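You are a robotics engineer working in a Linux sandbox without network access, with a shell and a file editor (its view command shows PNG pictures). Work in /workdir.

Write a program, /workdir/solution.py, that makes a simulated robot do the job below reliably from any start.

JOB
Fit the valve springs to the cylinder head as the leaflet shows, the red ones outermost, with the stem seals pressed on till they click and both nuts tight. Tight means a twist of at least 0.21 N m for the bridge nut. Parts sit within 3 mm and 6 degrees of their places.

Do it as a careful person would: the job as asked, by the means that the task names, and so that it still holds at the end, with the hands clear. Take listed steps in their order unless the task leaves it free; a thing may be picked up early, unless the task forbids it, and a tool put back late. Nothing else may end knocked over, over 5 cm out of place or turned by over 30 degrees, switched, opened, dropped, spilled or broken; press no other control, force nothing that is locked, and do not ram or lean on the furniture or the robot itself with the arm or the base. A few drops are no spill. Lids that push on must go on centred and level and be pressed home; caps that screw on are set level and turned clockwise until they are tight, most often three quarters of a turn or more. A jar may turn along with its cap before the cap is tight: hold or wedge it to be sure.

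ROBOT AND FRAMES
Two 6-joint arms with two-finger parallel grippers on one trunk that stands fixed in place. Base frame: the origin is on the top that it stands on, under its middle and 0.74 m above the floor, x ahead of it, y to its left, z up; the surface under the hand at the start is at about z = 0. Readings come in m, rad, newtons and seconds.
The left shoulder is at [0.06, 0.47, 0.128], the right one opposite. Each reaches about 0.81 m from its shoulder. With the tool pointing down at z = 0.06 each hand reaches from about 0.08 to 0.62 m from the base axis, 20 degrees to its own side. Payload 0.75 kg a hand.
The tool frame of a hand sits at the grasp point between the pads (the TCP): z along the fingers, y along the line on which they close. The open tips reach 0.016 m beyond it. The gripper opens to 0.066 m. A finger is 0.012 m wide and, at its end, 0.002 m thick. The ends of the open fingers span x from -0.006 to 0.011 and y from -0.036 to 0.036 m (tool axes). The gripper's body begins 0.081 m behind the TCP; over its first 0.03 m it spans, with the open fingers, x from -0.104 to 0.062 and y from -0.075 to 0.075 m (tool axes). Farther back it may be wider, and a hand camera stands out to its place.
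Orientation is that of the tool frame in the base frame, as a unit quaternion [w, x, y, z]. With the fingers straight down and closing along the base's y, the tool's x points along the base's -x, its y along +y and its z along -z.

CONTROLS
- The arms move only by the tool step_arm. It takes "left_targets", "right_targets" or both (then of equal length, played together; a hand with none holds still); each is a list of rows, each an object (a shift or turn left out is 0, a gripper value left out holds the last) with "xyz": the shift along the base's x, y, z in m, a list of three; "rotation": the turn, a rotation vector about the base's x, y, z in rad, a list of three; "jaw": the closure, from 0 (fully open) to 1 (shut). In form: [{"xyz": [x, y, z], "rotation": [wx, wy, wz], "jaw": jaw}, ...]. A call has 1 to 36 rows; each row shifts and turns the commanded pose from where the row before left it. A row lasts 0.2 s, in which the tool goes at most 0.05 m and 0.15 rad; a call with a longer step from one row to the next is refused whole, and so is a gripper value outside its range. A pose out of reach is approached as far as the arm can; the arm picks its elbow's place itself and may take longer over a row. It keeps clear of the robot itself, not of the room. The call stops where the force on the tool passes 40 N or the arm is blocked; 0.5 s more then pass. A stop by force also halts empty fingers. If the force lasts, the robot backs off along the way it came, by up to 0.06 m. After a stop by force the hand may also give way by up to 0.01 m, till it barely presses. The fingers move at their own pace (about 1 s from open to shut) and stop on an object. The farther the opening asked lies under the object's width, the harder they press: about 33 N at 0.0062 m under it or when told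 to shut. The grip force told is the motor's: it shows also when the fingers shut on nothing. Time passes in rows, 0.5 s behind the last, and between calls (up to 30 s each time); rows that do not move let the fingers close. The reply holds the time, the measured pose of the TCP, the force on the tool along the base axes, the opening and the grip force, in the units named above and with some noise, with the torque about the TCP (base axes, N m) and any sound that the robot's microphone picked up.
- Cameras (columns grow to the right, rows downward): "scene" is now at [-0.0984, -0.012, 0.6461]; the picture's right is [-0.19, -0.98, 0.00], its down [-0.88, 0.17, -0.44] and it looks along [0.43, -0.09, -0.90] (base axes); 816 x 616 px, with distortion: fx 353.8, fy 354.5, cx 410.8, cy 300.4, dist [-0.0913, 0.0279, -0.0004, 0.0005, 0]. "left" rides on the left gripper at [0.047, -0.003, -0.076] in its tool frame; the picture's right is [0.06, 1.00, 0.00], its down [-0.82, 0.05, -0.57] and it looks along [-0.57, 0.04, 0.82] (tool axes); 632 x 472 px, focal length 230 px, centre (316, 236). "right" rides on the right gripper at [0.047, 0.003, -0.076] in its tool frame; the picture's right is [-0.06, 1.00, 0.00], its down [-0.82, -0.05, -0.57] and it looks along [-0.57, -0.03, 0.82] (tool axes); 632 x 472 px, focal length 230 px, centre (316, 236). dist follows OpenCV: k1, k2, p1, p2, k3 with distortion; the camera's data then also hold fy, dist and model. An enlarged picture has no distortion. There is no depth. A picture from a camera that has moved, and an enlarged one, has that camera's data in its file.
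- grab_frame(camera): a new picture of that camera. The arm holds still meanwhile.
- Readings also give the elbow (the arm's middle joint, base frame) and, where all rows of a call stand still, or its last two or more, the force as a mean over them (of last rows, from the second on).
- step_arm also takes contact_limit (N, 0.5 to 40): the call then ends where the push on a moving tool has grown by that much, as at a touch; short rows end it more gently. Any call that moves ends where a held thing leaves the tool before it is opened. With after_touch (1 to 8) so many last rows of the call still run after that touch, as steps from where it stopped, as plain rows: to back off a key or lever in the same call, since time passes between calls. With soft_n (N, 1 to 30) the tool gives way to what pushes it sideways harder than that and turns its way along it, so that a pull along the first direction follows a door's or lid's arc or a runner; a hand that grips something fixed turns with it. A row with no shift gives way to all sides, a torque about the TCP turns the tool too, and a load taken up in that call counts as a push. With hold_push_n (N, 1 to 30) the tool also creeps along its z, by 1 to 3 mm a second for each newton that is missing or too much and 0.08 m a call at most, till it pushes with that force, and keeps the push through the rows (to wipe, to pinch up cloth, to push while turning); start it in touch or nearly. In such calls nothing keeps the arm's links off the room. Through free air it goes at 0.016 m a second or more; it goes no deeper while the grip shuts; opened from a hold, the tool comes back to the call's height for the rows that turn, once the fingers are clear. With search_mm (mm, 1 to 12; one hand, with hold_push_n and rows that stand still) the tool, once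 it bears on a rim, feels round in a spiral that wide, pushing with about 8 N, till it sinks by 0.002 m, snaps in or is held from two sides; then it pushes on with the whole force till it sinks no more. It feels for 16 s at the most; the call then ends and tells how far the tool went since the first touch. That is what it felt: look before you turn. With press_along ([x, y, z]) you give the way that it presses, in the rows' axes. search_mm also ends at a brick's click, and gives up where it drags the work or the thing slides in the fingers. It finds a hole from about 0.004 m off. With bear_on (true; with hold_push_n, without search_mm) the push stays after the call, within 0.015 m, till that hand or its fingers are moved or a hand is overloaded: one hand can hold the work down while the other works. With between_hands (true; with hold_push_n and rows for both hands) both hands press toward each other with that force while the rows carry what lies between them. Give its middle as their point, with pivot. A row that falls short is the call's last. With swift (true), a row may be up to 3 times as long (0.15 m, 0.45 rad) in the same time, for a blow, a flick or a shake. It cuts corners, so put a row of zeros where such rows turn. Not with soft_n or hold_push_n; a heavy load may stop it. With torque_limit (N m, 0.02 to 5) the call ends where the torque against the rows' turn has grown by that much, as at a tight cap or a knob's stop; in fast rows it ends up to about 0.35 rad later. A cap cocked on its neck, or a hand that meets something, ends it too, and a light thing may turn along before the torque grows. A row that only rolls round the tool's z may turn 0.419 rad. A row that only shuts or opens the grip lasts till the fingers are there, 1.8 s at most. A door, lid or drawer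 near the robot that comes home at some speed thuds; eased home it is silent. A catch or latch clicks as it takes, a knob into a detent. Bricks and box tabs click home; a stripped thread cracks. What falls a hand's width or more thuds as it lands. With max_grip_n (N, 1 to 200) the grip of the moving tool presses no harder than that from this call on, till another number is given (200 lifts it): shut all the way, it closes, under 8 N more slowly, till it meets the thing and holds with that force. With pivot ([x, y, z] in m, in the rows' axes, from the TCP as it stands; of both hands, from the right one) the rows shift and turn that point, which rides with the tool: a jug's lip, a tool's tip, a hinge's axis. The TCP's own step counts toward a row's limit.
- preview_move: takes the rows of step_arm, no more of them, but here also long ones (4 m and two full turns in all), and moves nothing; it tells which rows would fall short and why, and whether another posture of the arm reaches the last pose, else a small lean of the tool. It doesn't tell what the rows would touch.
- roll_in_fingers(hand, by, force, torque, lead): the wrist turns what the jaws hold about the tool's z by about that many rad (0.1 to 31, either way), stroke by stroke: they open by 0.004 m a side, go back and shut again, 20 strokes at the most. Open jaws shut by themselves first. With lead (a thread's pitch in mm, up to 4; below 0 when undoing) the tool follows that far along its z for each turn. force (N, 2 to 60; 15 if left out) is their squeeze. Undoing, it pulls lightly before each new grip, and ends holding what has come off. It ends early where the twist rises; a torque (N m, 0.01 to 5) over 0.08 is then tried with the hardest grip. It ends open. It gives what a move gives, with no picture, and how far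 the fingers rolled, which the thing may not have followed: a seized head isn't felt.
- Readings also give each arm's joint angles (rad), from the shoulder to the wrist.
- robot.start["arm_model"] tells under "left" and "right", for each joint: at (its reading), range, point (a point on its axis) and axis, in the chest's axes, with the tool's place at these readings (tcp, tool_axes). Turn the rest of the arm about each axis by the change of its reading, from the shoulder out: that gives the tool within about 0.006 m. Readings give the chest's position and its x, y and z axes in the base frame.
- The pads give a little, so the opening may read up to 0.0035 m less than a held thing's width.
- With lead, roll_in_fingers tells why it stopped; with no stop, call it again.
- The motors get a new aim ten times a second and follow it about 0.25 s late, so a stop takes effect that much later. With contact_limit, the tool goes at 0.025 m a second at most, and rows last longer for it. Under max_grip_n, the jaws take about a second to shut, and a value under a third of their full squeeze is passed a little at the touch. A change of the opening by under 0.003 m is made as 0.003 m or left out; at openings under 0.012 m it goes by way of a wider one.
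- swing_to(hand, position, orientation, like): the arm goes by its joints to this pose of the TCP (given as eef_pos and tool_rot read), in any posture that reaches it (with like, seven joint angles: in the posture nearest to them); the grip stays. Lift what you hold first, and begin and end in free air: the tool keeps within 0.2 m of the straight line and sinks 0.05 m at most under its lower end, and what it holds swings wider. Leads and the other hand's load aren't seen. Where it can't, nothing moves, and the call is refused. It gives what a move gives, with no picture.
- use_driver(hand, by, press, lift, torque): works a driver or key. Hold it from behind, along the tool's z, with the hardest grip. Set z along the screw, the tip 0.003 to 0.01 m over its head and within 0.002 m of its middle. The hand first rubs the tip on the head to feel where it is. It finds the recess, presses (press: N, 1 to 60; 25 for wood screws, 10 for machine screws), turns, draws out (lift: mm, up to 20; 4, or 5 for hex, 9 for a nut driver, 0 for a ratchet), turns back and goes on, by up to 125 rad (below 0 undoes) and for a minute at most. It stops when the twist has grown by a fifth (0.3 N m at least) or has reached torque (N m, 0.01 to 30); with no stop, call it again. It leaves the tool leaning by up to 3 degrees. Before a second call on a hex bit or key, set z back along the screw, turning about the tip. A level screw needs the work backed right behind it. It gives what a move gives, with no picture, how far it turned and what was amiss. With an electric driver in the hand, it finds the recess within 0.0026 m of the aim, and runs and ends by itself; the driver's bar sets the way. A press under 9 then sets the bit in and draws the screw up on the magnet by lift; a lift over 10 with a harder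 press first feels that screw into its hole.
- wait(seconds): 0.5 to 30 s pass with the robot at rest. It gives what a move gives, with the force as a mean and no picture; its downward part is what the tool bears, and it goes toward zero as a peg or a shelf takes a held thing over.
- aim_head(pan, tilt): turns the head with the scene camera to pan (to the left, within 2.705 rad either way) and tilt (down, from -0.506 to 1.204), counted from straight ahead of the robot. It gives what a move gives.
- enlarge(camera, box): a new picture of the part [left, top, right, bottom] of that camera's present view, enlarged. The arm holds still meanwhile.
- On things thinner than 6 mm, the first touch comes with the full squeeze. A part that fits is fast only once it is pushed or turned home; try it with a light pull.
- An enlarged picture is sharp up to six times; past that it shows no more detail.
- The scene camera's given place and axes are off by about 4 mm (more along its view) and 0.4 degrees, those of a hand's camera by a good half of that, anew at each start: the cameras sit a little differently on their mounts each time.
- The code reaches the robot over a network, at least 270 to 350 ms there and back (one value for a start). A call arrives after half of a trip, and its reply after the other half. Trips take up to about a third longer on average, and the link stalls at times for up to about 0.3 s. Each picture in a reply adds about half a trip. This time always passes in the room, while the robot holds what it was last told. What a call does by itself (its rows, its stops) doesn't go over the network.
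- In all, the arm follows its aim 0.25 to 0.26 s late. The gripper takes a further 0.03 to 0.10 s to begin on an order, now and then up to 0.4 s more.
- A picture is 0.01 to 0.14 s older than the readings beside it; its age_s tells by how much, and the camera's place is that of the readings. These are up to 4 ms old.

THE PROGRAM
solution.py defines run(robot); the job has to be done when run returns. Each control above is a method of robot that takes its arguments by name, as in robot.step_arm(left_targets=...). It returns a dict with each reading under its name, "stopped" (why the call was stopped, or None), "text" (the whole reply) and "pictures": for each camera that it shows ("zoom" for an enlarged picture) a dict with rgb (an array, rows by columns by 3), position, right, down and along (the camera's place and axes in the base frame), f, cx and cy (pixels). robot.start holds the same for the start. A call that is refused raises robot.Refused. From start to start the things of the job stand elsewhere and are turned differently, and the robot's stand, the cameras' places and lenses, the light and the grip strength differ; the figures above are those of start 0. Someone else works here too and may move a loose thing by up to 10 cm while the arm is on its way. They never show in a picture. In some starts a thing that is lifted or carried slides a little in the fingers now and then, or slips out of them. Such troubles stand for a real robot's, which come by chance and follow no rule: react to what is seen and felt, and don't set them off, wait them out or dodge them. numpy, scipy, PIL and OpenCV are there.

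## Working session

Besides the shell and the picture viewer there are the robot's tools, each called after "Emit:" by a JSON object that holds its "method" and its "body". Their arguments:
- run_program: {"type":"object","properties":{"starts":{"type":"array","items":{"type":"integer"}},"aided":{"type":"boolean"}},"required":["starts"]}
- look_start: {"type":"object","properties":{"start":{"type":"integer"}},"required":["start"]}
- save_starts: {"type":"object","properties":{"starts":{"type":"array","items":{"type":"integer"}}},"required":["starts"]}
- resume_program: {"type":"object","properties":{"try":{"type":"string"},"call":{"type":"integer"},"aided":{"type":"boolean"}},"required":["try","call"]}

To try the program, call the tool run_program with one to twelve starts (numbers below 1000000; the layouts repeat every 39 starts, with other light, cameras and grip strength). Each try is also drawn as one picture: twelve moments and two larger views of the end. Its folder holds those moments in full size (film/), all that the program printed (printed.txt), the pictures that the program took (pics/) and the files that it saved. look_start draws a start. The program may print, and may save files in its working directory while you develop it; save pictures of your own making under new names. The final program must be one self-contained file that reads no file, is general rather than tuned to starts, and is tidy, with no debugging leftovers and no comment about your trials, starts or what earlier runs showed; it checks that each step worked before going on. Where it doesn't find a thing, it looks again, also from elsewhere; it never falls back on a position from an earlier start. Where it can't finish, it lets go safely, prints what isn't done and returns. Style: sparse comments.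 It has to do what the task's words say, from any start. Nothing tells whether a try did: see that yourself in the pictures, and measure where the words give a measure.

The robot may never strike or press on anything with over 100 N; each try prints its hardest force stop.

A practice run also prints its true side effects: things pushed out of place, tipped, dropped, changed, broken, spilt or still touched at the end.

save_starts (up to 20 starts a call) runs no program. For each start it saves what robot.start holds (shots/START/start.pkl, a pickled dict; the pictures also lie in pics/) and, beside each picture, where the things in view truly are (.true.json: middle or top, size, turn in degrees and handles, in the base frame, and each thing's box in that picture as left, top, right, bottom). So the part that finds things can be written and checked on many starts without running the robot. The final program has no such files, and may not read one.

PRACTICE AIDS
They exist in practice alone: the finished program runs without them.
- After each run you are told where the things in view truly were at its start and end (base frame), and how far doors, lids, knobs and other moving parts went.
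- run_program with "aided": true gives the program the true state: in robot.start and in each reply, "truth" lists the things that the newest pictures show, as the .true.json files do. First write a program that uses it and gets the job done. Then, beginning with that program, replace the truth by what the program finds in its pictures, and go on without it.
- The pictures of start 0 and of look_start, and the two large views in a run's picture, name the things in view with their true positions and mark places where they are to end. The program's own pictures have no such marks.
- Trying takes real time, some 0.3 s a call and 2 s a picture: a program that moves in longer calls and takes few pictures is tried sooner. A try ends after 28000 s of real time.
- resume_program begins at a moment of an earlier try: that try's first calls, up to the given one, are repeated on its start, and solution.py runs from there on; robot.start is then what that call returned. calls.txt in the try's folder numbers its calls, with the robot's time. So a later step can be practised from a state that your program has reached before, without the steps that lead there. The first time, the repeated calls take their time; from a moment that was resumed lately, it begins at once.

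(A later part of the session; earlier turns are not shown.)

```bash
cd /workdir; cat > tmp/mont.py <<'E'
import sys,cv2,numpy as np
d=sys.argv[1]; cols=int(sys.argv[2]); w=int(sys.argv[3])
ims=[cv2.imread(f'runs/{d}/pics/{n}.png') for n in sys.argv[4:]]
h=w*3//4
ims=[cv2.putText(cv2.resize(i,(w,h)),n,(4,16),0,0.5,(0,255,255),1) for i,n in zip(ims,sys.argv[4:])]
while len(ims)%cols: ims.append(np.zeros_like(ims[0]))
cv2.imwrite('tmp/m.png',np.vstack([np.hstack(ims[i:i+cols]) for i in range(0,len(ims),cols)]))
E
ls runs/030_start118/pics/*.png | tail -60 | xargs -n1 basename | tr '\n' ' '; sed -n 195,262p runs/030_start118/calls.txt | awk '{printf "%s:%s:%s ", $1,$2,$4}'; cat src/h_job.py
```

```text
132_zoom.png 136_left.png 137_zoom.png 140_left.png 141_zoom.png 146_right.png 156_right.png 157_zoom.png 162_left.png 163_zoom.png 167_zoom.png 172_zoom.png 174_left.png 175_zoom.png 179_left.png 180_zoom.png 184_left.png 185_zoom.png 189_left.png 190_zoom.png 194_right.png 203_right.png 204_zoom.png 209_left.png 210_zoom.png 213_zoom.png 228_left.png 229_zoom.png 232_zoom.png 248_left.png 249_zoom.png 253_zoom.png 268_left.png 269_zoom.png 272_zoom.png 286_scene.png 287_zoom.png 288_zoom.png 289_zoom.png 290_zoom.png 291_zoom.png 292_zoom.png 293_zoom.png 294_zoom.png 295_zoom.png 296_zoom.png 297_zoom.png 298_zoom.png 301_left.png 302_zoom.png 309_left.png 310_zoom.png 316_left.png 317_zoom.png 323_left.png 324_zoom.png 331_left.png 332_zoom.png 338_left.png 339_zoom.png 195:354.9:enlarge 196:357.6:step_arm 197:365.0:step_arm 198:365.3:enlarge 199:366.9:step_arm 200:368.0:step_arm 201:369.7:step_arm 202:371.3:step_arm 203:372.6:step_arm 204:373.9:step_arm 205:375.2:step_arm 206:376.5:step_arm 207:378.0:step_arm 208:379.8:step_arm 209:381.4:step_arm 210:382.4:step_arm 211:383.6:step_arm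 212:391.4:step_arm 213:391.7:grab_frame 214:392.3:enlarge 215:395.1:step_arm 216:402.5:step_arm 217:402.8:enlarge 218:404.4:step_arm 219:405.6:step_arm 220:407.6:step_arm 221:408.9:step_arm 222:410.2:step_arm 223:411.4:step_arm 224:412.8:step_arm 225:413.8:step_arm 226:415.6:step_arm 227:417.0:step_arm 228:418.0:step_arm 229:419.2:step_arm 230:427.1:step_arm 231:427.4:grab_frame 232:427.9:enlarge 233:430.7:step_arm 234:436.3:step_arm 235:436.6:enlarge 236:438.2:step_arm 237:439.9:step_arm 238:441.1:step_arm 239:442.4:step_arm 240:443.6:step_arm 241:444.8:step_arm 242:446.0:step_arm 243:447.8:step_arm 244:449.7:step_arm 245:450.7:step_arm 246:456.4:step_arm 247:457.6:aim_head 248:457.9:grab_frame 249:458.4:enlarge 250:458.8:enlarge 251:459.3:enlarge 252:459.7:enlarge 253:460.2:enlarge 254:460.6:enlarge 255:461.1:enlarge 256:461.5:enlarge 257:461.9:enlarge 258:462.4:enlarge 259:462.9:enlarge 260:463.3:enlarge 261:469.6:step_arm 262:473.9:step_arm 

# ---------------------------------------------------------------- the job

STEPS = [(SEAL, STEMS[::-1]), (RED, STEMS[::-3]), (BLUE, STEMS[2:0:-1]),
         (RETAINER, STEMS), (BRIDGE, (0,)), (NUT, STUDS)]
STROKE, PITCH = 2.55, 1.25 * MM
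SEATED, TIGHT, FIRM = 0.1, 0.22, 0.28


class Job(Bench):

    def __init__(self, robot):
        super().__init__(robot)
        self.setbacks = Trouble, robot.Refused, ValueError, cv2.error
        self.clicked, self.tight = set(), set()

    def prepare(self, attempt):
        view = self.overview((0.0, 0.25, -0.25)[attempt % 3])
        if HEAD not in self.chart.known:
            raise Trouble("the cylinder head is not to be seen")
        for arm in self.arms[::-1]:
            self.calibrate(arm)
        view.pose = self.scene_pose()
        self.search(view, (BRIDGE, RED, BLUE, SEAL, NUT, RETAINER))
        return True

    def take(self, arm, part, seat, reluctance):
        """Picks a part up."""
        kind, solids = part.kind, self.solids(part)
        drops = np.arange(-6, 6.1, 0.25)[:, None] * MM * UP
        lying = Part(kind, shifted(part.pose, rested(part, solids, drops, 3 * MM)))
        cost, tool, width = choose_grip(arm, lying, seat, solids, reluctance)
        if not np.isfinite(cost):
            self.loose = sorted(self.loose, key=lambda other: other is part)
            raise Trouble(f"there is no room to grip a {kind.name}")
        offset = shifted(tool, -lying.middle)
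        ahead = shifted(offset, -offset[:3, 2] * (kind.top + 0.008))
        lifts = np.arange(0, 0.08, 0.004)[:, None] * UP
        room = clearance(solids, shifted(ahead, lying.middle + lifts), fingers(width + 0.012))
        lift = lifts[(room > 0.007).argmax()]
        arm.jaws(width + 0.012)
        self.travel(arm, shifted(ahead, part.middle + lift))
        shot = arm.past_fingers(arm.look(around(part.middle, kind.size + 0.012)))
        arm.shunned.append(tool)
        if not self.recheck(shot, part, [part.pose], 0.012, LIKELY):
            raise Trouble(f"a {kind.name} is no longer where it was")
        arm.settle(shifted(ahead, part.middle + lift), UP * TIP, 1.5 * MM, 4 * MM, 3)
        if lift.any():
            arm.settle(shifted(ahead, part.middle), UP * TIP, 1.5 * MM, 3 * MM, 3, contact_limit=18)
        arm.settle(shifted(offset, part.middle), UP * TIP, 1 * MM, 0.8 * MM, 5, contact_limit=18)
        note("  miss", twist(shifted(offset, part.middle), arm.pose) * 1e3)  #dev
        if norm(offset[:3, 3] + part.middle - arm.pose[:3, 3]) > 5 * MM:
            raise Trouble(f"the {arm.side} hand does not get at a {kind.name}")
        arm.jaws(0)
        note("  closed %.1f" % (arm.width * 1e3), "force", arm.force)  #dev
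        if arm.width < width - 5 * MM:
            arm.jaws(width + 0.012)
            raise Trouble(f"the fingers missed a {kind.name}")
        self.forget(part)
        arm.held = Part(kind, centred(kind, inv(arm.pose) @ part.pose))
        arm.rise(0.03, 0.008)
        arm.shunned.pop()
        self.check_load(arm)

    def aimed(self, arm, rot, y, height):
        """The tool's pose, turned about like rot, that holds its part true and that far over its seat."""
        held, seat = arm.held, self.seat(arm.held.kind, y)
        axis = rot @ held.pose[:3, 2]
        rot = shortest_turn(axis * np.sign(axis[2]), UP) @ rot
        if held.kind is BRIDGE:
            axis = rot @ held.pose[:3, 1]
            rot = shortest_turn(axis * np.sign(axis @ seat[:3, 1]), seat[:3, 1]) @ rot
        return frame(rot, seat[:3, 3] + UP * height - rot @ held.middle)

    def hover(self, arm, rot, y):
        """Brings the held part just over its stem or stud."""
        kind = arm.held.kind
        entry = kind.entry - kind.seat
        self.travel(arm, self.aimed(arm, rot, y, entry + 0.018))
        for height, within in ((6 * MM, 1.5 * MM), (5 * MM, 0.6 * MM)):
            if not self.sight(arm, arm.look()):
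                self.overview()
                raise Trouble("the cylinder head is not where it was")
            self.check_load(arm)
            arm.settle(self.aimed(arm, rot, y, entry + height), carry(arm.held.pose, kind.ends), within, 3 * MM, 6)

    def let_go(self, arm):
        part, arm.held = arm.load, None
        arm.jaws(arm.width + 0.012)
        arm.rise(0.035, 0.008)
        return part

    def put_down(self, arm, takers):
        """Sets the held part on the table, for another grip."""
        kind, tool = arm.held.kind, choose_rest(arm, takers, self.solids())
        if tool is None:
            raise Trouble(f"there is no place to put a {kind.name} down")
        self.travel(arm, shifted(tool, UP * 0.022))
        self.check_load(arm)
        arm.slide(shifted(tool, UP * (0.005 - carry(tool, arm.held.hull)[:, 2].min())), 0.005)
        arm.push(1.5, 2)
        self.loose.insert(0, self.let_go(arm))

    def over_seat(self, part, y):
        """How far a part is from its seat: sideways, in height and in its tilt."""
        seat = self.seat(part.kind, y)
        axis = part.pose[:3, 2] * (np.sign(part.pose[2, 2]) if part.kind.either_way else 1)
        off = part.middle - seat[:3, 3]
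        note("  over seat", off * 1e3, "tilt %.1f" % (angle(axis, UP) / DEG))  #dev
        return norm(off[:2]), off[2], angle(axis, UP)

    def insert(self, arm, rot, y):
        """Lets the held part down its stem or stud."""
        kind = arm.held.kind
        arm.shunned.append(self.aimed(arm, rot, y, 0))
        self.hover(arm, rot, y)
        checkpoint(self, "hover_%s%d" % (kind.name[:3], y), rot=rot, y=y)  #dev
        height = entered = kind.entry - kind.seat - 4 * MM
        arm.slide(self.aimed(arm, rot, y, height), 0.003)
        for force in (3, 5.5, 7.5):
            heard = arm.push(force, 1 + height / 0.014) + (arm.push(2, 0.8) if force > 3 else "")
            if "snap" in heard and kind is SEAL:
                self.clicked.add(y)
            self.sight(arm, arm.look())
            self.check_load(arm)
            aside, height, tilt = self.over_seat(arm.load, y)
            if aside > (4.5 if height < entered + 2 * MM else 2.2) * MM or tilt > 12 * DEG:
                break
            if height < kind.slack:
                return self.let_go(arm)
        raise Trouble(f"a {kind.name} did not go on")

    def inspect(self, arm, kind, y, height=0.0):
        """The part on this stem or stud; if it does not sit right, it counts as loose again."""
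        self.fitted = [place for place in self.fitted if place != (kind, y)]
        part = Part(kind, shifted(self.seat(kind, y), UP * height))
        self.loose.insert(0, part)
        self.sight(arm, arm.look())
        shot = arm.past_fingers(arm.look(around(part.middle, kind.size + 0.012)))
        truth(kind.name, self.seat(kind, y)[:3, 3])  #dev
        if not (self.recheck(shot, part, [part.pose], 0.01, 1.5 * LIKELY) and self.accept(part, y)):
            raise Trouble(f"a {kind.name} does not sit right")
        return part

    def accept(self, part, y):
        """Counts a part as fitted if it sits right."""
        aside, height, tilt = self.over_seat(part, y)
        kind = part.kind
        square = aside < (5 if kind is NUT else 2.6) * MM and tilt < (10 if kind is SEAL else 5.5) * DEG
        if not (square and -3 * MM < height < kind.slack):
            return False
        self.forget(part)
        self.fitted.append((kind, y))
        return True

    def advance(self, kind, y, attempt):
        """Gets a part of this kind into its place, or a grip nearer to that."""
        seat, reluctance = self.seat(kind, y), min(0.6 * attempt, 2.5)
        arm = next((arm for arm in self.arms if arm.held), None)
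        if arm is None:
            arm, part = self.find(kind, seat)
            if self.accept(part, y):
                return True
            self.take(arm, part, seat, reluctance)
        costs, tools = fitting(arm, kind, arm.held.pose[None], np.array([arm.width]), seat, self.solids())
        note("  fitting cost %.1f" % costs[0], arm.side, "lean %.0f" % (angle(tools[0, :3, 2], -UP) / DEG))  #dev
        if costs[0] > REGRASP + reluctance:
            held, widths, _ = grips(kind)
            again = fitting(arm, kind, held[::7], widths[::7], seat, self.solids())[0].min()
            self.put_down(arm, {self.nearest_arm(seat[:3, 3]): 0, arm: min(again + reluctance, REGRASP)})
            return False
        self.insert(arm, tools[0, :3, :3], y)
        self.inspect(arm, kind, y, 7.5 * MM * (kind is NUT))
        return True

    def ensure(self, kind, y):
        if (kind, y) not in self.fitted:
            self.persist(self.advance, kind, y)

    def press_on(self, y, attempt):
        """Presses a seal home with the fingertips, either side of the stem."""
        self.ensure(SEAL, y)
        arm = self.nearest_arm(self.seat(SEAL, y)[:3, 3])
        held = held_at(DOWN, UP * SEAL.top, 3.5, 0)
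        tool = best_turns(arm, self.seat(SEAL, y) @ SPINS, held[None], np.array([0.004]), self.solids())[1][0]
        arm.shunned.append(tool)
        arm.jaws(0.02)
        self.travel(arm, shifted(tool, UP * 0.04))
        self.sight(arm, arm.look())
        goal = frame(tool[:3, :3], self.seat(SEAL, y)[:3, 3] - tool[:3, :3] @ held[:3, 3])
        arm.slide(shifted(goal, UP * 0.016), 0.005)
        arm.jaws(0.0085)
        arm.settle(shifted(goal, UP * 0.013), UP * TIP, 0.7 * MM, 3 * MM, 6)
        if "snap" in arm.push(30 if attempt else 26, 3) + arm.push(1, 2.4):
            self.clicked.add(y)
        arm.rise(0.04)
        arm.jaws(0.026)
        height = self.over_seat(self.inspect(arm, SEAL, y), y)[1]
        return y in self.clicked or attempt >= 3 and height < 0.7 * MM

    def over_nut(self, y, roll):
        self.ensure(NUT, y)
        seat = self.seat(NUT, y)[:3, 3]
        arm = self.nearest_arm(seat)
        arm.jaws(0.044)
        self.travel(arm, arm.upright(seat + UP * 0.05, roll))
        return arm

    def stroke(self, arm, nut, y, start, end, torque):
        """Turns a nut with one grip, between these angles of the wrist; tells whether the twist grew to the torque."""
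        tool, short = arm.upright(nut.middle + UP * (TIP - 2.5 * MM), start), abs(end - start) < 1
        arm.settle(shifted(tool, -tool[:3, 0] * (3 if short else 1) * MM), UP * TIP, 0.8 * MM, 1.5 * MM, 5)
        arm.jaws(0)
        if arm.width < 2 * NUT.radius - 4 * MM:
            raise Trouble("the fingers missed a nut")
        gripped, unthreaded = arm.pose, self.over_seat(nut, y)[1] > 6.3 * MM
        press = {"hold_push_n": 2.0, "press_along": [0, 0, -1]} if unthreaded else {}
        stopped = arm.roll(end, (end - start) * PITCH / 4, 0.04 if short else 0.142, torque_limit=torque, **press)
        note("  stroke", torque, stopped, "q6 %.2f" % arm.joints[5], _D["last"][arm.side + "_torque"], _D["last"].get("heard"), "nut in tool", carry(inv(arm.pose), nut.middle) * 1e3)  #dev
        if unthreaded and arm.pose[2, 3] > gripped[2, 3] + 3 * MM:
            arm.held = Part(NUT, centred(NUT, inv(gripped) @ nut.pose))
            self.fitted.remove((NUT, y))
            raise Trouble("a nut came off its stud")
        arm.jaws(0.044)
        if stopped and "torque" not in stopped:
            raise Trouble(f"the {arm.side} arm was stopped: {stopped}")
        return bool(stopped)

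    def run_down(self, y, gap, attempt):
        """Turns a nut down to this gap over the bridge, or till it bears."""
        arm, height = self.over_nut(y, -STROKE), 4 * MM
        for _ in range(12):
            nut = self.inspect(arm, NUT, y, height)
            height = self.over_seat(nut, y)[1]
            end, low = min((height - gap) / PITCH * 2 * np.pi - STROKE, STROKE), height < 2.5 * MM
            stopped = end > 1.5 - STROKE and self.stroke(arm, nut, y, -STROKE, end, SEATED if low else TIGHT)
            if stopped and not low:
                self.stroke(arm, nut, y, arm.joints[5], -STROKE, FIRM)
                break
            if stopped or end < STROKE:
                arm.rise(0.035, 0.008)
                return True
            arm.roll(-STROKE, -MM, 0.142)
            height -= STROKE / np.pi * PITCH
        raise Trouble("a nut does not go down its stud")

    def tighten(self, y, attempt):
        """Tightens a nut in strokes too short for the fingers to roll off it."""
        if attempt:
            self.run_down(y, -3 * MM, attempt)
        arm = self.over_nut(y, 0)
        for torque in [FIRM] * 6 + [TIGHT] * 3:
            nut = self.inspect(arm, NUT, y)
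            if self.over_seat(nut, y)[1] < 2 * MM and self.stroke(arm, nut, y, 0, 0.35, torque):
                self.tight.add(y)
                break
            arm.roll(0, -MM, 0.1)
        arm.rise(0.035, 0.008)
        return y in self.tight

    def persist(self, step, *arguments):
        """Tries a step until it has worked."""
        why = "it did not work"
        for attempt in range(10):
            note("#####", step.__name__, *[getattr(a, "name", a) for a in arguments], "attempt", attempt)  #dev
            checkpoint(self, "%s_%s_%d" % (step.__name__[:3], "".join(str(getattr(a, "name", a))[:4].strip() for a in arguments), attempt))  #dev
            try:
                if step(*arguments, attempt):
                    for arm in self.arms:
                        arm.shunned, self.poor_views = [], []
                    return
            except self.setbacks as setback:
                why = str(setback)
                note("TROUBLE", setback if isinstance(setback, Trouble) else traceback.format_exc())  #dev
                for arm in self.arms:
                    self.back_off(arm)
        raise Stuck(why)

    def back_off(self, arm):
        with suppress(*self.setbacks):
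            if not arm.held and arm.width > 0.012:
                arm.jaws(arm.width + 0.004)
            if arm.pose[2, 3] < 0.2:
                arm.rise(0.03)

    def work(self):
        self.persist(self.prepare)
        for kind, places in STEPS:
            for y in places:
                self.ensure(kind, y)
                if kind is SEAL and y not in self.clicked:
                    self.persist(self.press_on, y)
            self.loose = [part for part in self.loose if part.kind is not kind]
        # A nut that bore on the bridge while the other was still high would tip it.
        for y, gap in zip(STUDS + STUDS[:1], (MM, -3 * MM, -3 * MM)):
            self.persist(self.run_down, y, gap)
        for y in STUDS:
            self.persist(self.tighten, y)

    def retire(self):
        """Sets down what is still held and takes the hands out of the way."""
        for arm in self.arms:
            with suppress(*self.setbacks):
                if arm.held:
                    self.put_down(arm, {arm: 0})
            with suppress(*self.setbacks):
                if arm.held:
                    arm.push(2, 7)
                    self.let_go(arm)
            with suppress(*self.setbacks):
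                self.park(arm)

    def undone(self):
        missing = [(kind, sum((kind, y) not in self.fitted for y in places)) for kind, places in STEPS]
        counts = [(f"{kind.name} not fitted", count) for kind, count in missing]
        counts += [("seal not heard to click", len(STEMS) - len(self.clicked)),
                   ("nut not tight", len(STUDS) - len(self.tight))]
        return [f"{count} x {what}" for what, count in counts if count]


def run(robot):
    job = Job(robot)
    try:
        job.work()
    except Stuck as stuck:
        print(f"Stopped: {stuck}.")
    job.retire()
    undone = ", ".join(job.undone())
    print(f"Not done: {undone}." if undone else "All parts are fitted and both nuts are tight.")
```

```bash
cd /workdir; ./py tmp/mont.py 030_start118 3 480 209_left 210_zoom 213_zoom 228_left 229_zoom 232_zoom 248_left 249_zoom 253_zoom 268_left 272_zoom 338_left; cat src/g_bench.py
```

```text
# ---------------------------------------------------------------- keeping track of the table

SEARCH_AREAS = {HEAD: (0.28, 0), BOARDS[0]: (0.3, 0.29), BOARDS[1]: (0.3, -0.32), LEAFLET: (0.48, 0)}


def around(point, radius):
    return point + directions(20) * radius


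def with_guesses(shot, part):
    return [part.pose] + [frame(rot, part.middle) for rot in part.kind.guesses(unit(part.middle - shot.eye))]


class Bench:
    """What is known of the table, and the ways of looking at it."""

    def __init__(self, robot):
        self.robot, self.chart = robot, Chart()
        self.arms = [Arm(robot, side, self.chart) for side in SHOULDER]
        self.loose, self.fitted, self.poor_views = [], [], []

    def seat(self, kind, y):
        return self.chart.place(HEAD) @ frame(pos=(0, y * MM, kind.seat))

    def parts(self):
        return self.loose + [Part(kind, self.seat(kind, y)) for kind, y in self.fitted]

    def solids(self, but=None):
        return self.chart.solids() + [part.solid for part in self.parts() if part is not but]

    def nearest_arm(self, point):
        return min(self.arms, key=lambda arm: norm(point - SHOULDER[arm.side]))

    def park(self, arm):
        goal = frame(DOWN, SHOULDER[arm.side] + (0.19, 0, 0.17))
        if norm(twist(goal, arm.pose)[:3]) > 0.05:
            arm.travel(goal, self.solids())

    def travel(self, arm, goal, but=None):
        for other in self.arms:
            if other is not arm:
                self.park(other)
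        arm.travel(goal, self.solids(but))
        if norm(twist(arm.drawn_in(goal), arm.pose)[:3]) > 0.03:
            arm.travel(goal, self.solids(but))

    def overlook(self, arm, point, height, aside=0.0):
        """Brings the hand's camera over a point, if there is room."""
        out = point - SHOULDER[arm.side]
        rot = about(UP, np.arctan2(out[1], out[0]) + aside) @ DOWN
        goal = arm.drawn_in(frame(rot, point + rot[:, 0] * 0.3 * height + UP * height))
        if arm.room(self.solids(), goal[None], OPEN)[0] < 0.012:
            return False
        self.travel(arm, goal)
        return True

    def overview(self, pan=0.0):
        """The table as the head's camera shows it, with the fixtures entered in the chart."""
        for arm in self.arms:
            self.park(arm)
        self.robot.aim_head(pan=pan, tilt=0.95)
        lens = Shot.of(self.robot.grab_frame(camera="scene")["pictures"]["scene"])
        boxes = [lens.box(carry(lens.pose, [(a - 0.28, b - 0.21, 1), (a + 0.28, b + 0.21, 1)]))
                 for a, b in itertools.product((-0.74, -0.25, 0.25, 0.74), (-0.16, 0.25, 0.66))]
        tiles = [Shot.of(self.robot.enlarge(camera="scene", box=box)["pictures"]["zoom"]) for box in boxes]
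        view = from_above(tiles, 0.5 * MM)
        self.scene = view.pose
        for fixture, middle in SEARCH_AREAS.items():
            view.pose = self.scene_pose()
            merit, pose = locate(view, fixture, middle, 0.16)
            note("overview", fixture.name, "%.2f" % merit, pose[:2, 3], "%.1f" % (heading(pose) / DEG))  #dev
            moved = fixture not in self.chart.known or norm(twist(pose, self.chart.place(fixture))[:3]) > 0.012
            if merit > 0.3 and moved:
                self.chart.enter(fixture, pose)
                if fixture is not LEAFLET:
                    seen = fit(view.scaled(0.7 * MM), fixture.shape, pose, (3, 2, 1.5, 1.5), spread(0.01, 0.008))
                    self.chart.learn(fixture, self.scene_pose, *seen)
        return view

    def scene_pose(self):
        return twisted(self.scene, self.chart["scene"])

    def search(self, view, kinds, spare=0):
        """Adds to the loose parts those of these kinds that a view from above shows and that are still missing."""
        coarse = view.scaled(1.2 * MM)
        coarse.clear = coarse.covered(TABLE.at(self.chart.place(HEAD)).corners)
        for solid in ROBOT + [solid.at(self.chart.place(LEAFLET)) for solid in LEAFLET.solids]:
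            coarse.hide(solid.corners)
        for solid in HEAD.solids[2 * (spare > 0):]:
            coarse.hide(solid.at(self.chart.place(HEAD)).corners)
        for part in self.parts():
            coarse.hide(part.hull, 4)
        for kind in kinds:
            if kind is RETAINER:
                for peg in BOARDS[0].solids[1:]:
                    coarse.hide(peg.at(self.chart.place(BOARDS[0])).corners)
            missing = kind.count - sum(part.kind is kind for part in self.parts())
            found = lying_about(view, coarse, kind, self.solids(), max(missing, 0) + spare)
            for part in found: note("  found", part)  #dev
            self.loose = found + self.loose

    def views(self):
        """Views from above: the head's camera's, then the hands', beginning where the work was going on."""
        near = min(self.arms, key=lambda arm: arm.pose[2, 3]).pose[:3, 3]
        yield self.overview()
        spots = carry(self.chart.place(HEAD), list(itertools.product(
            (-0.26, -0.13, 0, 0.13, 0.24), np.arange(-0.5, 0.51, 1 / 6), [-HEAD.height])))
        for spot in spots[norm(spots - near).argsort()]:
            arm = self.nearest_arm(spot)
            reached = 0.2 < norm(spot - SHOULDER[arm.side]) < 0.65 and TRUNK.gap(spot) > 0.1
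            if reached and self.overlook(arm, spot, 0.13 + 0.04 * (abs(spot[1]) < 0.2)):
                arm.jaws(OPEN)
                yield from_above([arm.past_fingers(arm.look())], 0.6 * MM)
        yield from map(self.overview, (0.25, -0.25))

    def arm_for(self, part, seat):
        """Of the arms that reach the part, the one nearest to its seat."""
        arm = self.nearest_arm(seat[:3, 3])
        return arm if reaches(arm, part.middle) else self.nearest_arm(part.middle)

    def find(self, kind, seat):
        """A loose part of this kind that was seen from close by, and the arm to take it with."""
        views = None
        while True:
            for part in [part for part in self.loose if part.kind is kind]:
                arm = self.arm_for(part, seat)
                if part in self.loose and self.examine(arm, part):
                    return arm, part
                self.forget(part)
                if views is None:
                    break
            views = views or self.views()
            view = next(views, None)
            if view is None:
                raise Stuck(f"no {kind.name} is to be found")
            self.search(view, [kind], spare=1)

    def forget(self, part):
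        self.loose = [other for other in self.loose if other is not part]

    def sight(self, arm, shot, fixture=HEAD):
        """Mends the chart, and the picture's place, by what the picture shows of a fixture."""
        view, place = arm.past_fingers(shot), self.chart.place(fixture)
        bridged = fixture is HEAD and (BRIDGE, 0) in self.fitted
        shape, prior = BRIDGED if bridged else fixture.shape, spread(0.01, 0.04)
        for part in self.parts() + ([arm.load] if arm.held else []):
            if part.kind is NUT or not bridged:
                view.hide(part.hull, 2 * MM * shot.f / norm(part.middle - shot.eye))
        if fixture is not HEAD:
            view.hide(HEAD.solids[0].at(self.chart.place(HEAD)).corners)
        coarse, k = view.scaled(MM), shot.f * MM / shot.eye[2]
        ray = unit(place[:3, 3] - shot.eye)
        wide = [twisted(place, np.r_[ray * depth * MM, ray * roll * DEG])
                for depth in (-6, 0, 6) for roll in range(-8, 9, 2)]
        for poses, span in (([place], 7 if fixture is HEAD else 13), (wide, 32)):
            pose = sweep(coarse, shape, poses, span, 0.8)[0][1]
            pose, _ = fit(coarse, shape, pose, (4, 3, 3, 2), prior)
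            pose, information = fit(view, shape, pose, (2 * k, 1 + k, 2, 1.5), prior)
            merit = agreement(view, shape, pose, 1.2 + 0.3 * k)
            trusted = len(poses) == 1 and norm(twist(pose, place)[:3]) < 0.006
            note("  sight", fixture.name, "%.2f" % merit, span, twist(pose, place) * np.repeat((1e3, 1 / DEG), 3))  #dev
            draw("sight", view, shape, pose)  #dev
            level = not arm.calibrated or angle(pose[:3, 2], UP) < 3 * DEG
            if level and merit > (0.3 if trusted else 0.42):
                self.chart.loosen(arm.side, fixture)
                self.chart.learn(fixture, lambda: arm.pose @ arm.mount, pose, information)
                shot.pose = arm.pose @ arm.mount
                return True
            if fixture is not HEAD:
                break
        return False

    def calibrate(self, arm):
        """Finds the fingers, the cylinder head and the nearer board in the hand's pictures."""
        point, found, sighted = self.seat(SEAL, 40 * np.sign(SHOULDER[arm.side][1]))[:3, 3], False, 0
        for aside, height in ((0, 0.14), (0.7, 0.11), (-0.7, 0.12), (0.3, 0.18), (-0.3, 0.1)):
            if (not found or sighted < 3) and self.overlook(arm, point, height, aside):
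                found = found or arm.find_fingers()
                sighted += self.sight(arm, arm.look())
        if not found or sighted < 3:
            raise Trouble(f"the {arm.side} hand's camera does not show the cylinder head")
        arm.calibrated = True
        for board in BOARDS:
            if board in self.chart.known and self.nearest_arm(self.chart.place(board)[:3, 3]) is arm:
                for aside, height in ((0, 0.15), (0.7, 0.11)):
                    if self.overlook(arm, self.chart.place(board)[:3, 3], height, aside):
                        self.sight(arm, arm.look(), board)
        note("  offsets", self.chart[arm.side] / DEG, self.chart[HEAD], self.chart["scene"] * 1e3)  #dev

    def examine(self, arm, part):
        """Looks closely at a loose part and at those beside it, from elsewhere too if in doubt."""
        seen, eyes = [], [eye for eye, point in self.poor_views if norm(point - part.middle) < 0.02]
        arm.jaws(0.05)
        for _ in range(3):
            goal = next((goal for goal in viewpoints(arm, part, self.solids(part))
                         if all(norm((goal @ arm.mount)[:3, 3] - eye) > 0.06 for eye in eyes)), None)
            if goal is None:
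                break
            eyes.append((goal @ arm.mount)[:3, 3])
            self.poor_views.append((eyes[-1], part.middle))
            self.travel(arm, goal)
            wide = arm.look()
            for fixture in self.chart.known:
                if fixture is not LEAFLET and norm(self.chart.place(fixture)[:3, 3] - part.middle) < 0.2:
                    self.sight(arm, wide, fixture)
            for other in self.loose:
                beside = other is not part and norm(other.middle - part.middle) < 0.06 + other.kind.size
                if beside and not seen and arm.blind(arm.pose[None], other.hull)[0] < 0.2:
                    self.recheck(arm.past_fingers(wide), other, [other.pose], 0.01, SURE)
            shot = arm.past_fingers(arm.look(around(part.middle, part.kind.size + 0.024)))
            if self.recheck(shot, part, with_guesses(shot, part), 0.022, 1.5 * LIKELY):
                self.poor_views.pop()
                again = any(part.kind.alike(part.pose, pose) and norm(pose[:3, 3] - part.middle) < 4 * MM
                            for pose in seen)
                if part.merit > SURE or again:
                    self.loose = [other for other in self.loose
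                                  if other is part or norm(other.middle - part.middle) > 0.006]
                    return True
                seen.append(part.pose)
            elif not seen:
                break
        return False

    def recheck(self, shot, part, poses, span, least):
        keep("recheck", shot, part, poses, span, self.solids(part))  #dev
        seen = recognise(shot, part.kind, poses, span, self.solids(part), 8)
        note("  recheck", seen, "moved", (seen.middle - part.middle) * 1e3)  #dev
        draw("part", shot, part.kind.detail, seen.pose, 2)  #dev
        found = seen.merit > (least if norm(seen.middle - part.middle) < span + 0.01 else SURE)
        if found:
            part.pose, part.merit = seen.pose, seen.merit
        return found

    def check_load(self, arm):
        """Measures how the part sits in the fingers."""
        load, kind = arm.load, arm.held.kind
        shot = arm.look(around(load.middle, kind.size + 0.008))
        shot = arm.past_fingers(shot) if isinstance(kind, Spring) else shot
        swings = sorted(range(-60, 61, 10), key=abs)
        poses = [twisted(load.pose, np.r_[0 * UP, arm.pose[:3, 1] * swing * DEG]) for swing in swings]
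        if self.recheck(shot, load, poses, 0.008, LIKELY):
            held = Part(kind, inv(arm.pose) @ load.pose)
            if abs(held.middle[1]) < 2.5 * MM and (load.merit > SURE or norm(held.middle - arm.held.middle) < 3 * MM):
                arm.held = held
        note("  held", arm.held.middle * 1e3, arm.held.pose[:3, 2], "width %.1f" % (arm.width * 1e3))  #dev
```

View /workdir/tmp/m.png

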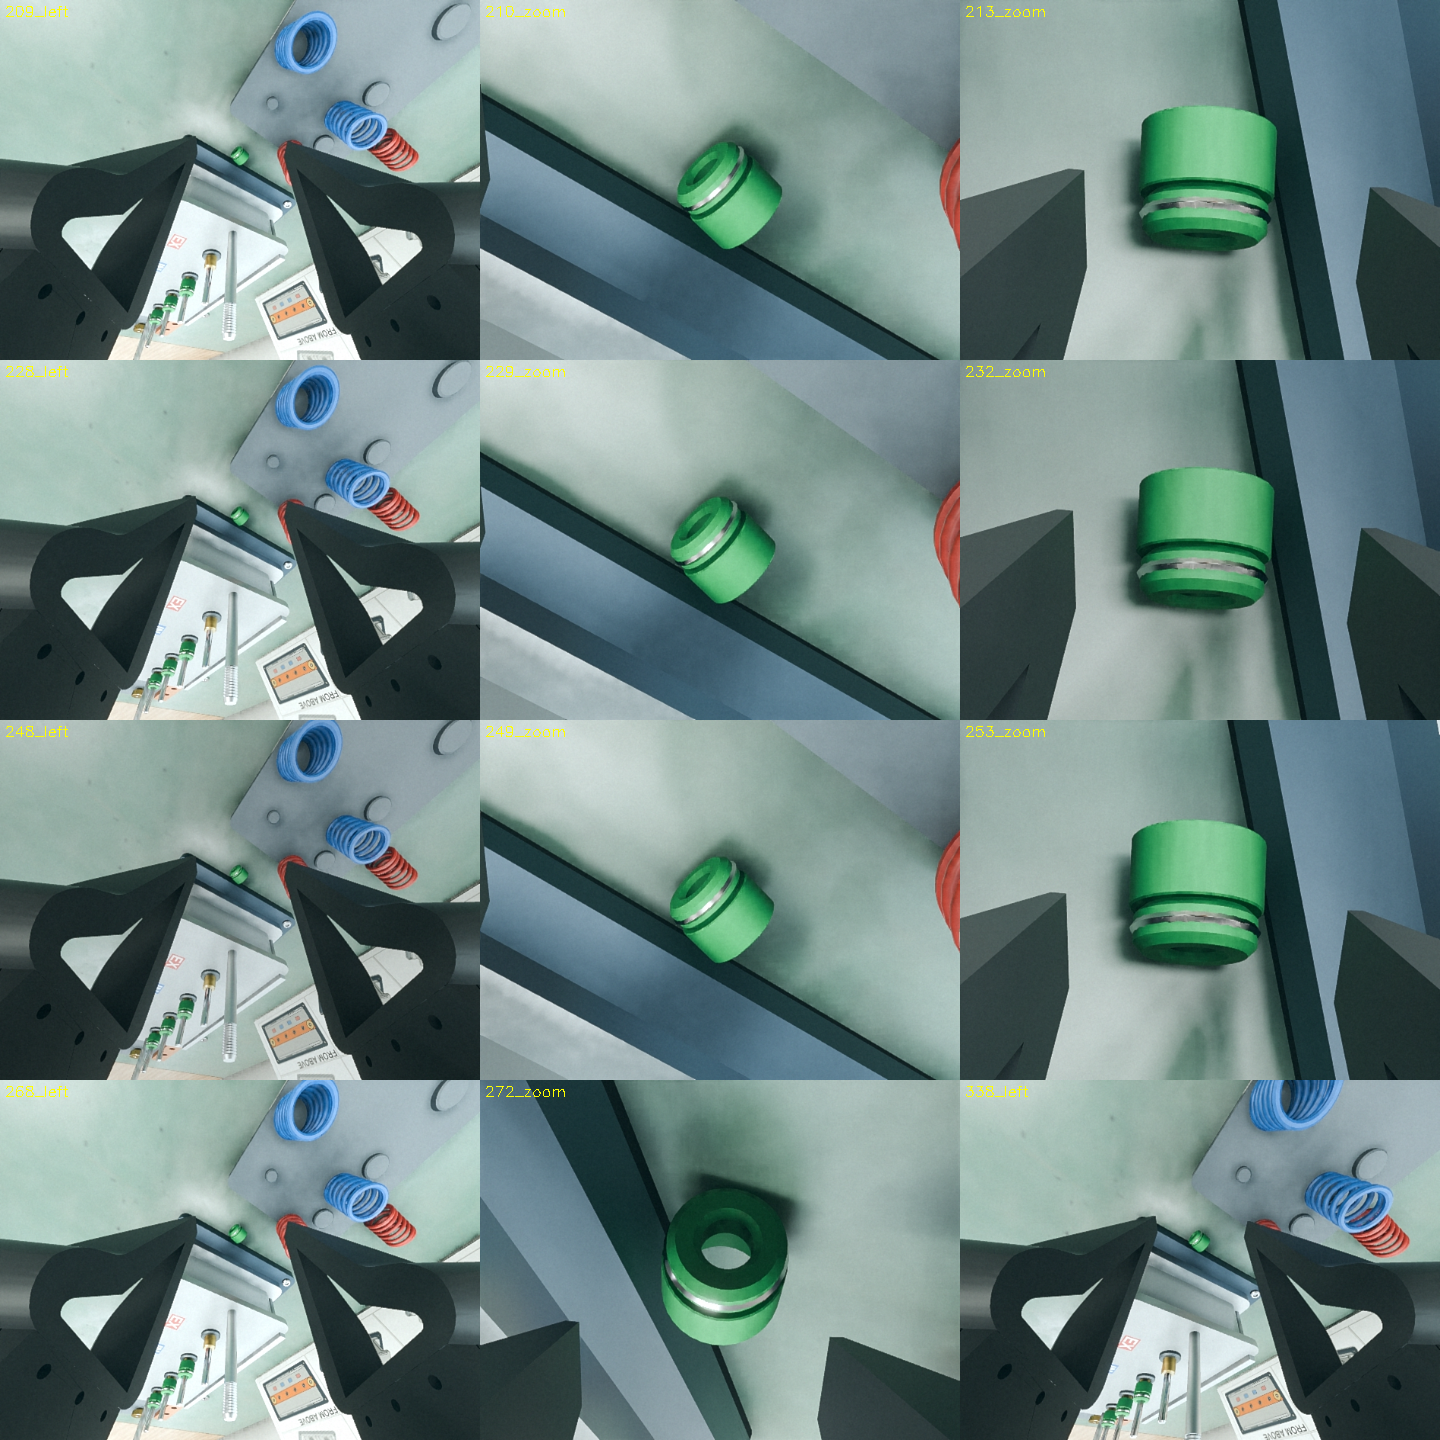

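```bash
cd /workdir; ls -d runs/*_start1 runs/*_start40 runs/*start79 2>/dev/null; ls exp; cat src/z_dev.py | head -120; cat ps.sh
```

```text
runs/007_start1
runs/011_start1
runs/012_start1
runs/014_start1
runs/015_start1
runs/016_start1
runs/019_start1
runs/022_start1
common.py
e1.py
e2.py
e3.py
e4.py
e40.py
e41.py
e42.py
e5.py
e6.py
e7.py


# ================================================================ development wrapper
import io, os, pickle, time, traceback
np.set_printoptions(precision=2, suppress=True, linewidth=200)
Part.__repr__ = lambda p: "%s %.2f [%.1f %.1f %.1f] t%.0f" % (p.kind.name, p.merit, *p.middle * 1e3, angle(p.pose[:3, 2], UP) / DEG)
_LOG = open("log.txt", "w", buffering=1)
_D = {"n": 0, "clock": 0, "t0": time.time(), "calls": [], "truth": [], "k": 0}
_NAMED = {k: v for k, v in dict(HEAD=HEAD, LEAFLET=LEAFLET, B0=BOARDS[0], B1=BOARDS[1], SEAL=SEAL, RED=RED, BLUE=BLUE, RETAINER=RETAINER, NUT=NUT, BRIDGE=BRIDGE).items()}


def note(*a):
    print("%4d %5.0f" % (_D["n"], _D["clock"]), *a, file=_LOG)


def truth(name, near):
    c = [t for t in _D["truth"] if all(w in t["name"] for w in name.split()) and (name == "bridge") == (t["name"] == "spring bridge")]
    if c: t = min(c, key=lambda t: norm(t["centre"] - near)); note("  TRUTH", t["name"], t["centre"], "tilt", t["tilt"])


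def draw(tag, shot, shape, pose, crop=None):
    os.makedirs("dr", exist_ok=True)
    _, px, _ = drawn(shot, shape, pose)
    im = np.ascontiguousarray(shot.rgb[..., ::-1]); ok = shot.sample(shot.clear, px)[0] > 0
    if crop:
        c = (px.max(0) + px.min(0)) / 2; h = max(np.ptp(px, axis=0) / [4 / 3, 1]) / 2 * 1.5; k = max(min(180 / h, 4), 0.5)
        M = np.array([[k, 0, 240 - k * c[0]], [0, k, 180 - k * c[1]]]); im = cv2.warpAffine(im, M, (480, 360), flags=cv2.INTER_CUBIC); px = px * k + M[:, 2]
    im = (255 * (im / 255.) ** 0.75).astype("u1")
    for u, o in zip(px, ok):
        if abs(u).max() < 5000: cv2.circle(im, tuple((u * 16).round().astype(int).tolist()), 6, (255, 0, 255) if o else (128, 128, 128), -1, cv2.LINE_AA, 4)
    _D["k"] += 1
    cv2.imwrite("dr/%04d_%03d_%s.jpg" % (_D["n"], _D["k"] % 1000, tag), im, [cv2.IMWRITE_JPEG_QUALITY, 88])


class _Robot:
    def __init__(s, robot):
        s.r, s.start, s.Refused = robot, robot.start, robot.Refused

    def __getattr__(s, name):
        def call(**kw):
            _D["n"] += 1
            if _D["clock"] > 2700: raise RuntimeError("dev time cap")
            try:
                r = getattr(s.r, name)(**kw)
            except s.Refused as e:
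                note("   REFUSED", name, e); raise
            _D["clock"] = r.get("clock", _D["clock"]); _D["last"] = r
            if "truth" in r: _D["truth"] = r["truth"]
            _D["calls"].append((_D["n"], name, kw, {k: v for k, v in r.items() if k != "pictures"}))
            if name in ("step_arm", "roll_in_fingers", "wait"):
                h = kw.get("hand") or ("left" if "left_targets" in kw else "right"); rows = kw.get(h + "_targets", [])
                opts = {k: v for k, v in kw.items() if "targets" not in k}
                d = np.sum([x.get("xyz", (0, 0, 0)) for x in rows], 0) * 1e3
                head = r["text"].split("clock")[0].strip().replace("\n", " ")
                tail = {k: v for k, v in r.items() if not k.startswith(("left", "right", "chest", "head ")) and k not in ("text", "pictures", "truth", "stopped", "clock", "stops so far")} or ""
                note("      >", name[:4], h[0], len(rows), np.round(d, 1), *[x["jaw"] for x in rows[:1] if "jaw" in x], opts or "", "pos", np.array(r[h + "_eef_pos"]) * 1e3, "F", np.array(r[h + "_wrist_force"]), "w %.1f" % (r[h + "_grip_width"] * 1e3), r["stopped"] or "", head[:300], tail)
            return r
        return call


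class _Pick(pickle.Pickler):
    def persistent_id(s, o):
        if isinstance(o, _Robot): return "robot"
        for k, v in _NAMED.items():
            if o is v: return k
        if isinstance(o, type) and o.__name__ in globals() and globals()[o.__name__] is o and o.__module__ == __name__: return "class:" + o.__name__


def checkpoint(job, name, **extra):
    with open("cp_%s.pkl" % name, "wb") as f: _Pick(f, 2).dump((job, _D["n"], extra))
    note("=== checkpoint", name, "call", _D["n"], "real %.0f" % (time.time() - _D["t0"]))


def keep(tag, shot, *rest):
    os.makedirs("keep", exist_ok=True); _D["k"] += 1
    with open("keep/%04d_%03d_%s.pkl" % (_D["n"], _D["k"] % 1000, tag), "wb") as f:
        _Pick(f, 2).dump((int(shot.rgb.sum(dtype=np.int64)), shot.f, shot.centre, shot.pose, cv2.imencode(".png", shot.clear)[1], _D["truth"], rest))


def restore(path, robot):
    class U(pickle.Unpickler):
        def persistent_load(s, k): return robot if k == "robot" else globals()[k[6:]] if k.startswith("class:") else _NAMED[k]
    job, _D["n"], extra = U(open(path, "rb")).load()
    return job, extra


_final_run = globals().get("run")


def run(robot):
    try:
        (globals().get("experiment") or _final_run)(_Robot(robot))
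    except Exception:
        note(traceback.format_exc()); print(traceback.format_exc()[-700:])
    finally:
        note("end real %.0f cpu %.0f" % (time.time() - _D["t0"], time.process_time()), "rss", __import__("resource").getrusage(0).ru_maxrss // 1024)
        pickle.dump(_D["calls"], open("calls.pkl", "wb"))
#!/bin/bash
(./py plansim.py $1 "range(0,39,2)" > tmp/ps0.txt 2>&1 &  ./py plansim.py $1 "range(1,39,2)" > tmp/ps1.txt 2>&1; wait) ; cat tmp/ps0.txt tmp/ps1.txt | sort -n | grep -E ":|Error" | head -30 | cut -c1-240; cat tmp/ps0.txt tmp/ps1.txt | grep -o "grips [0-9]*" | sort | uniq -c
```

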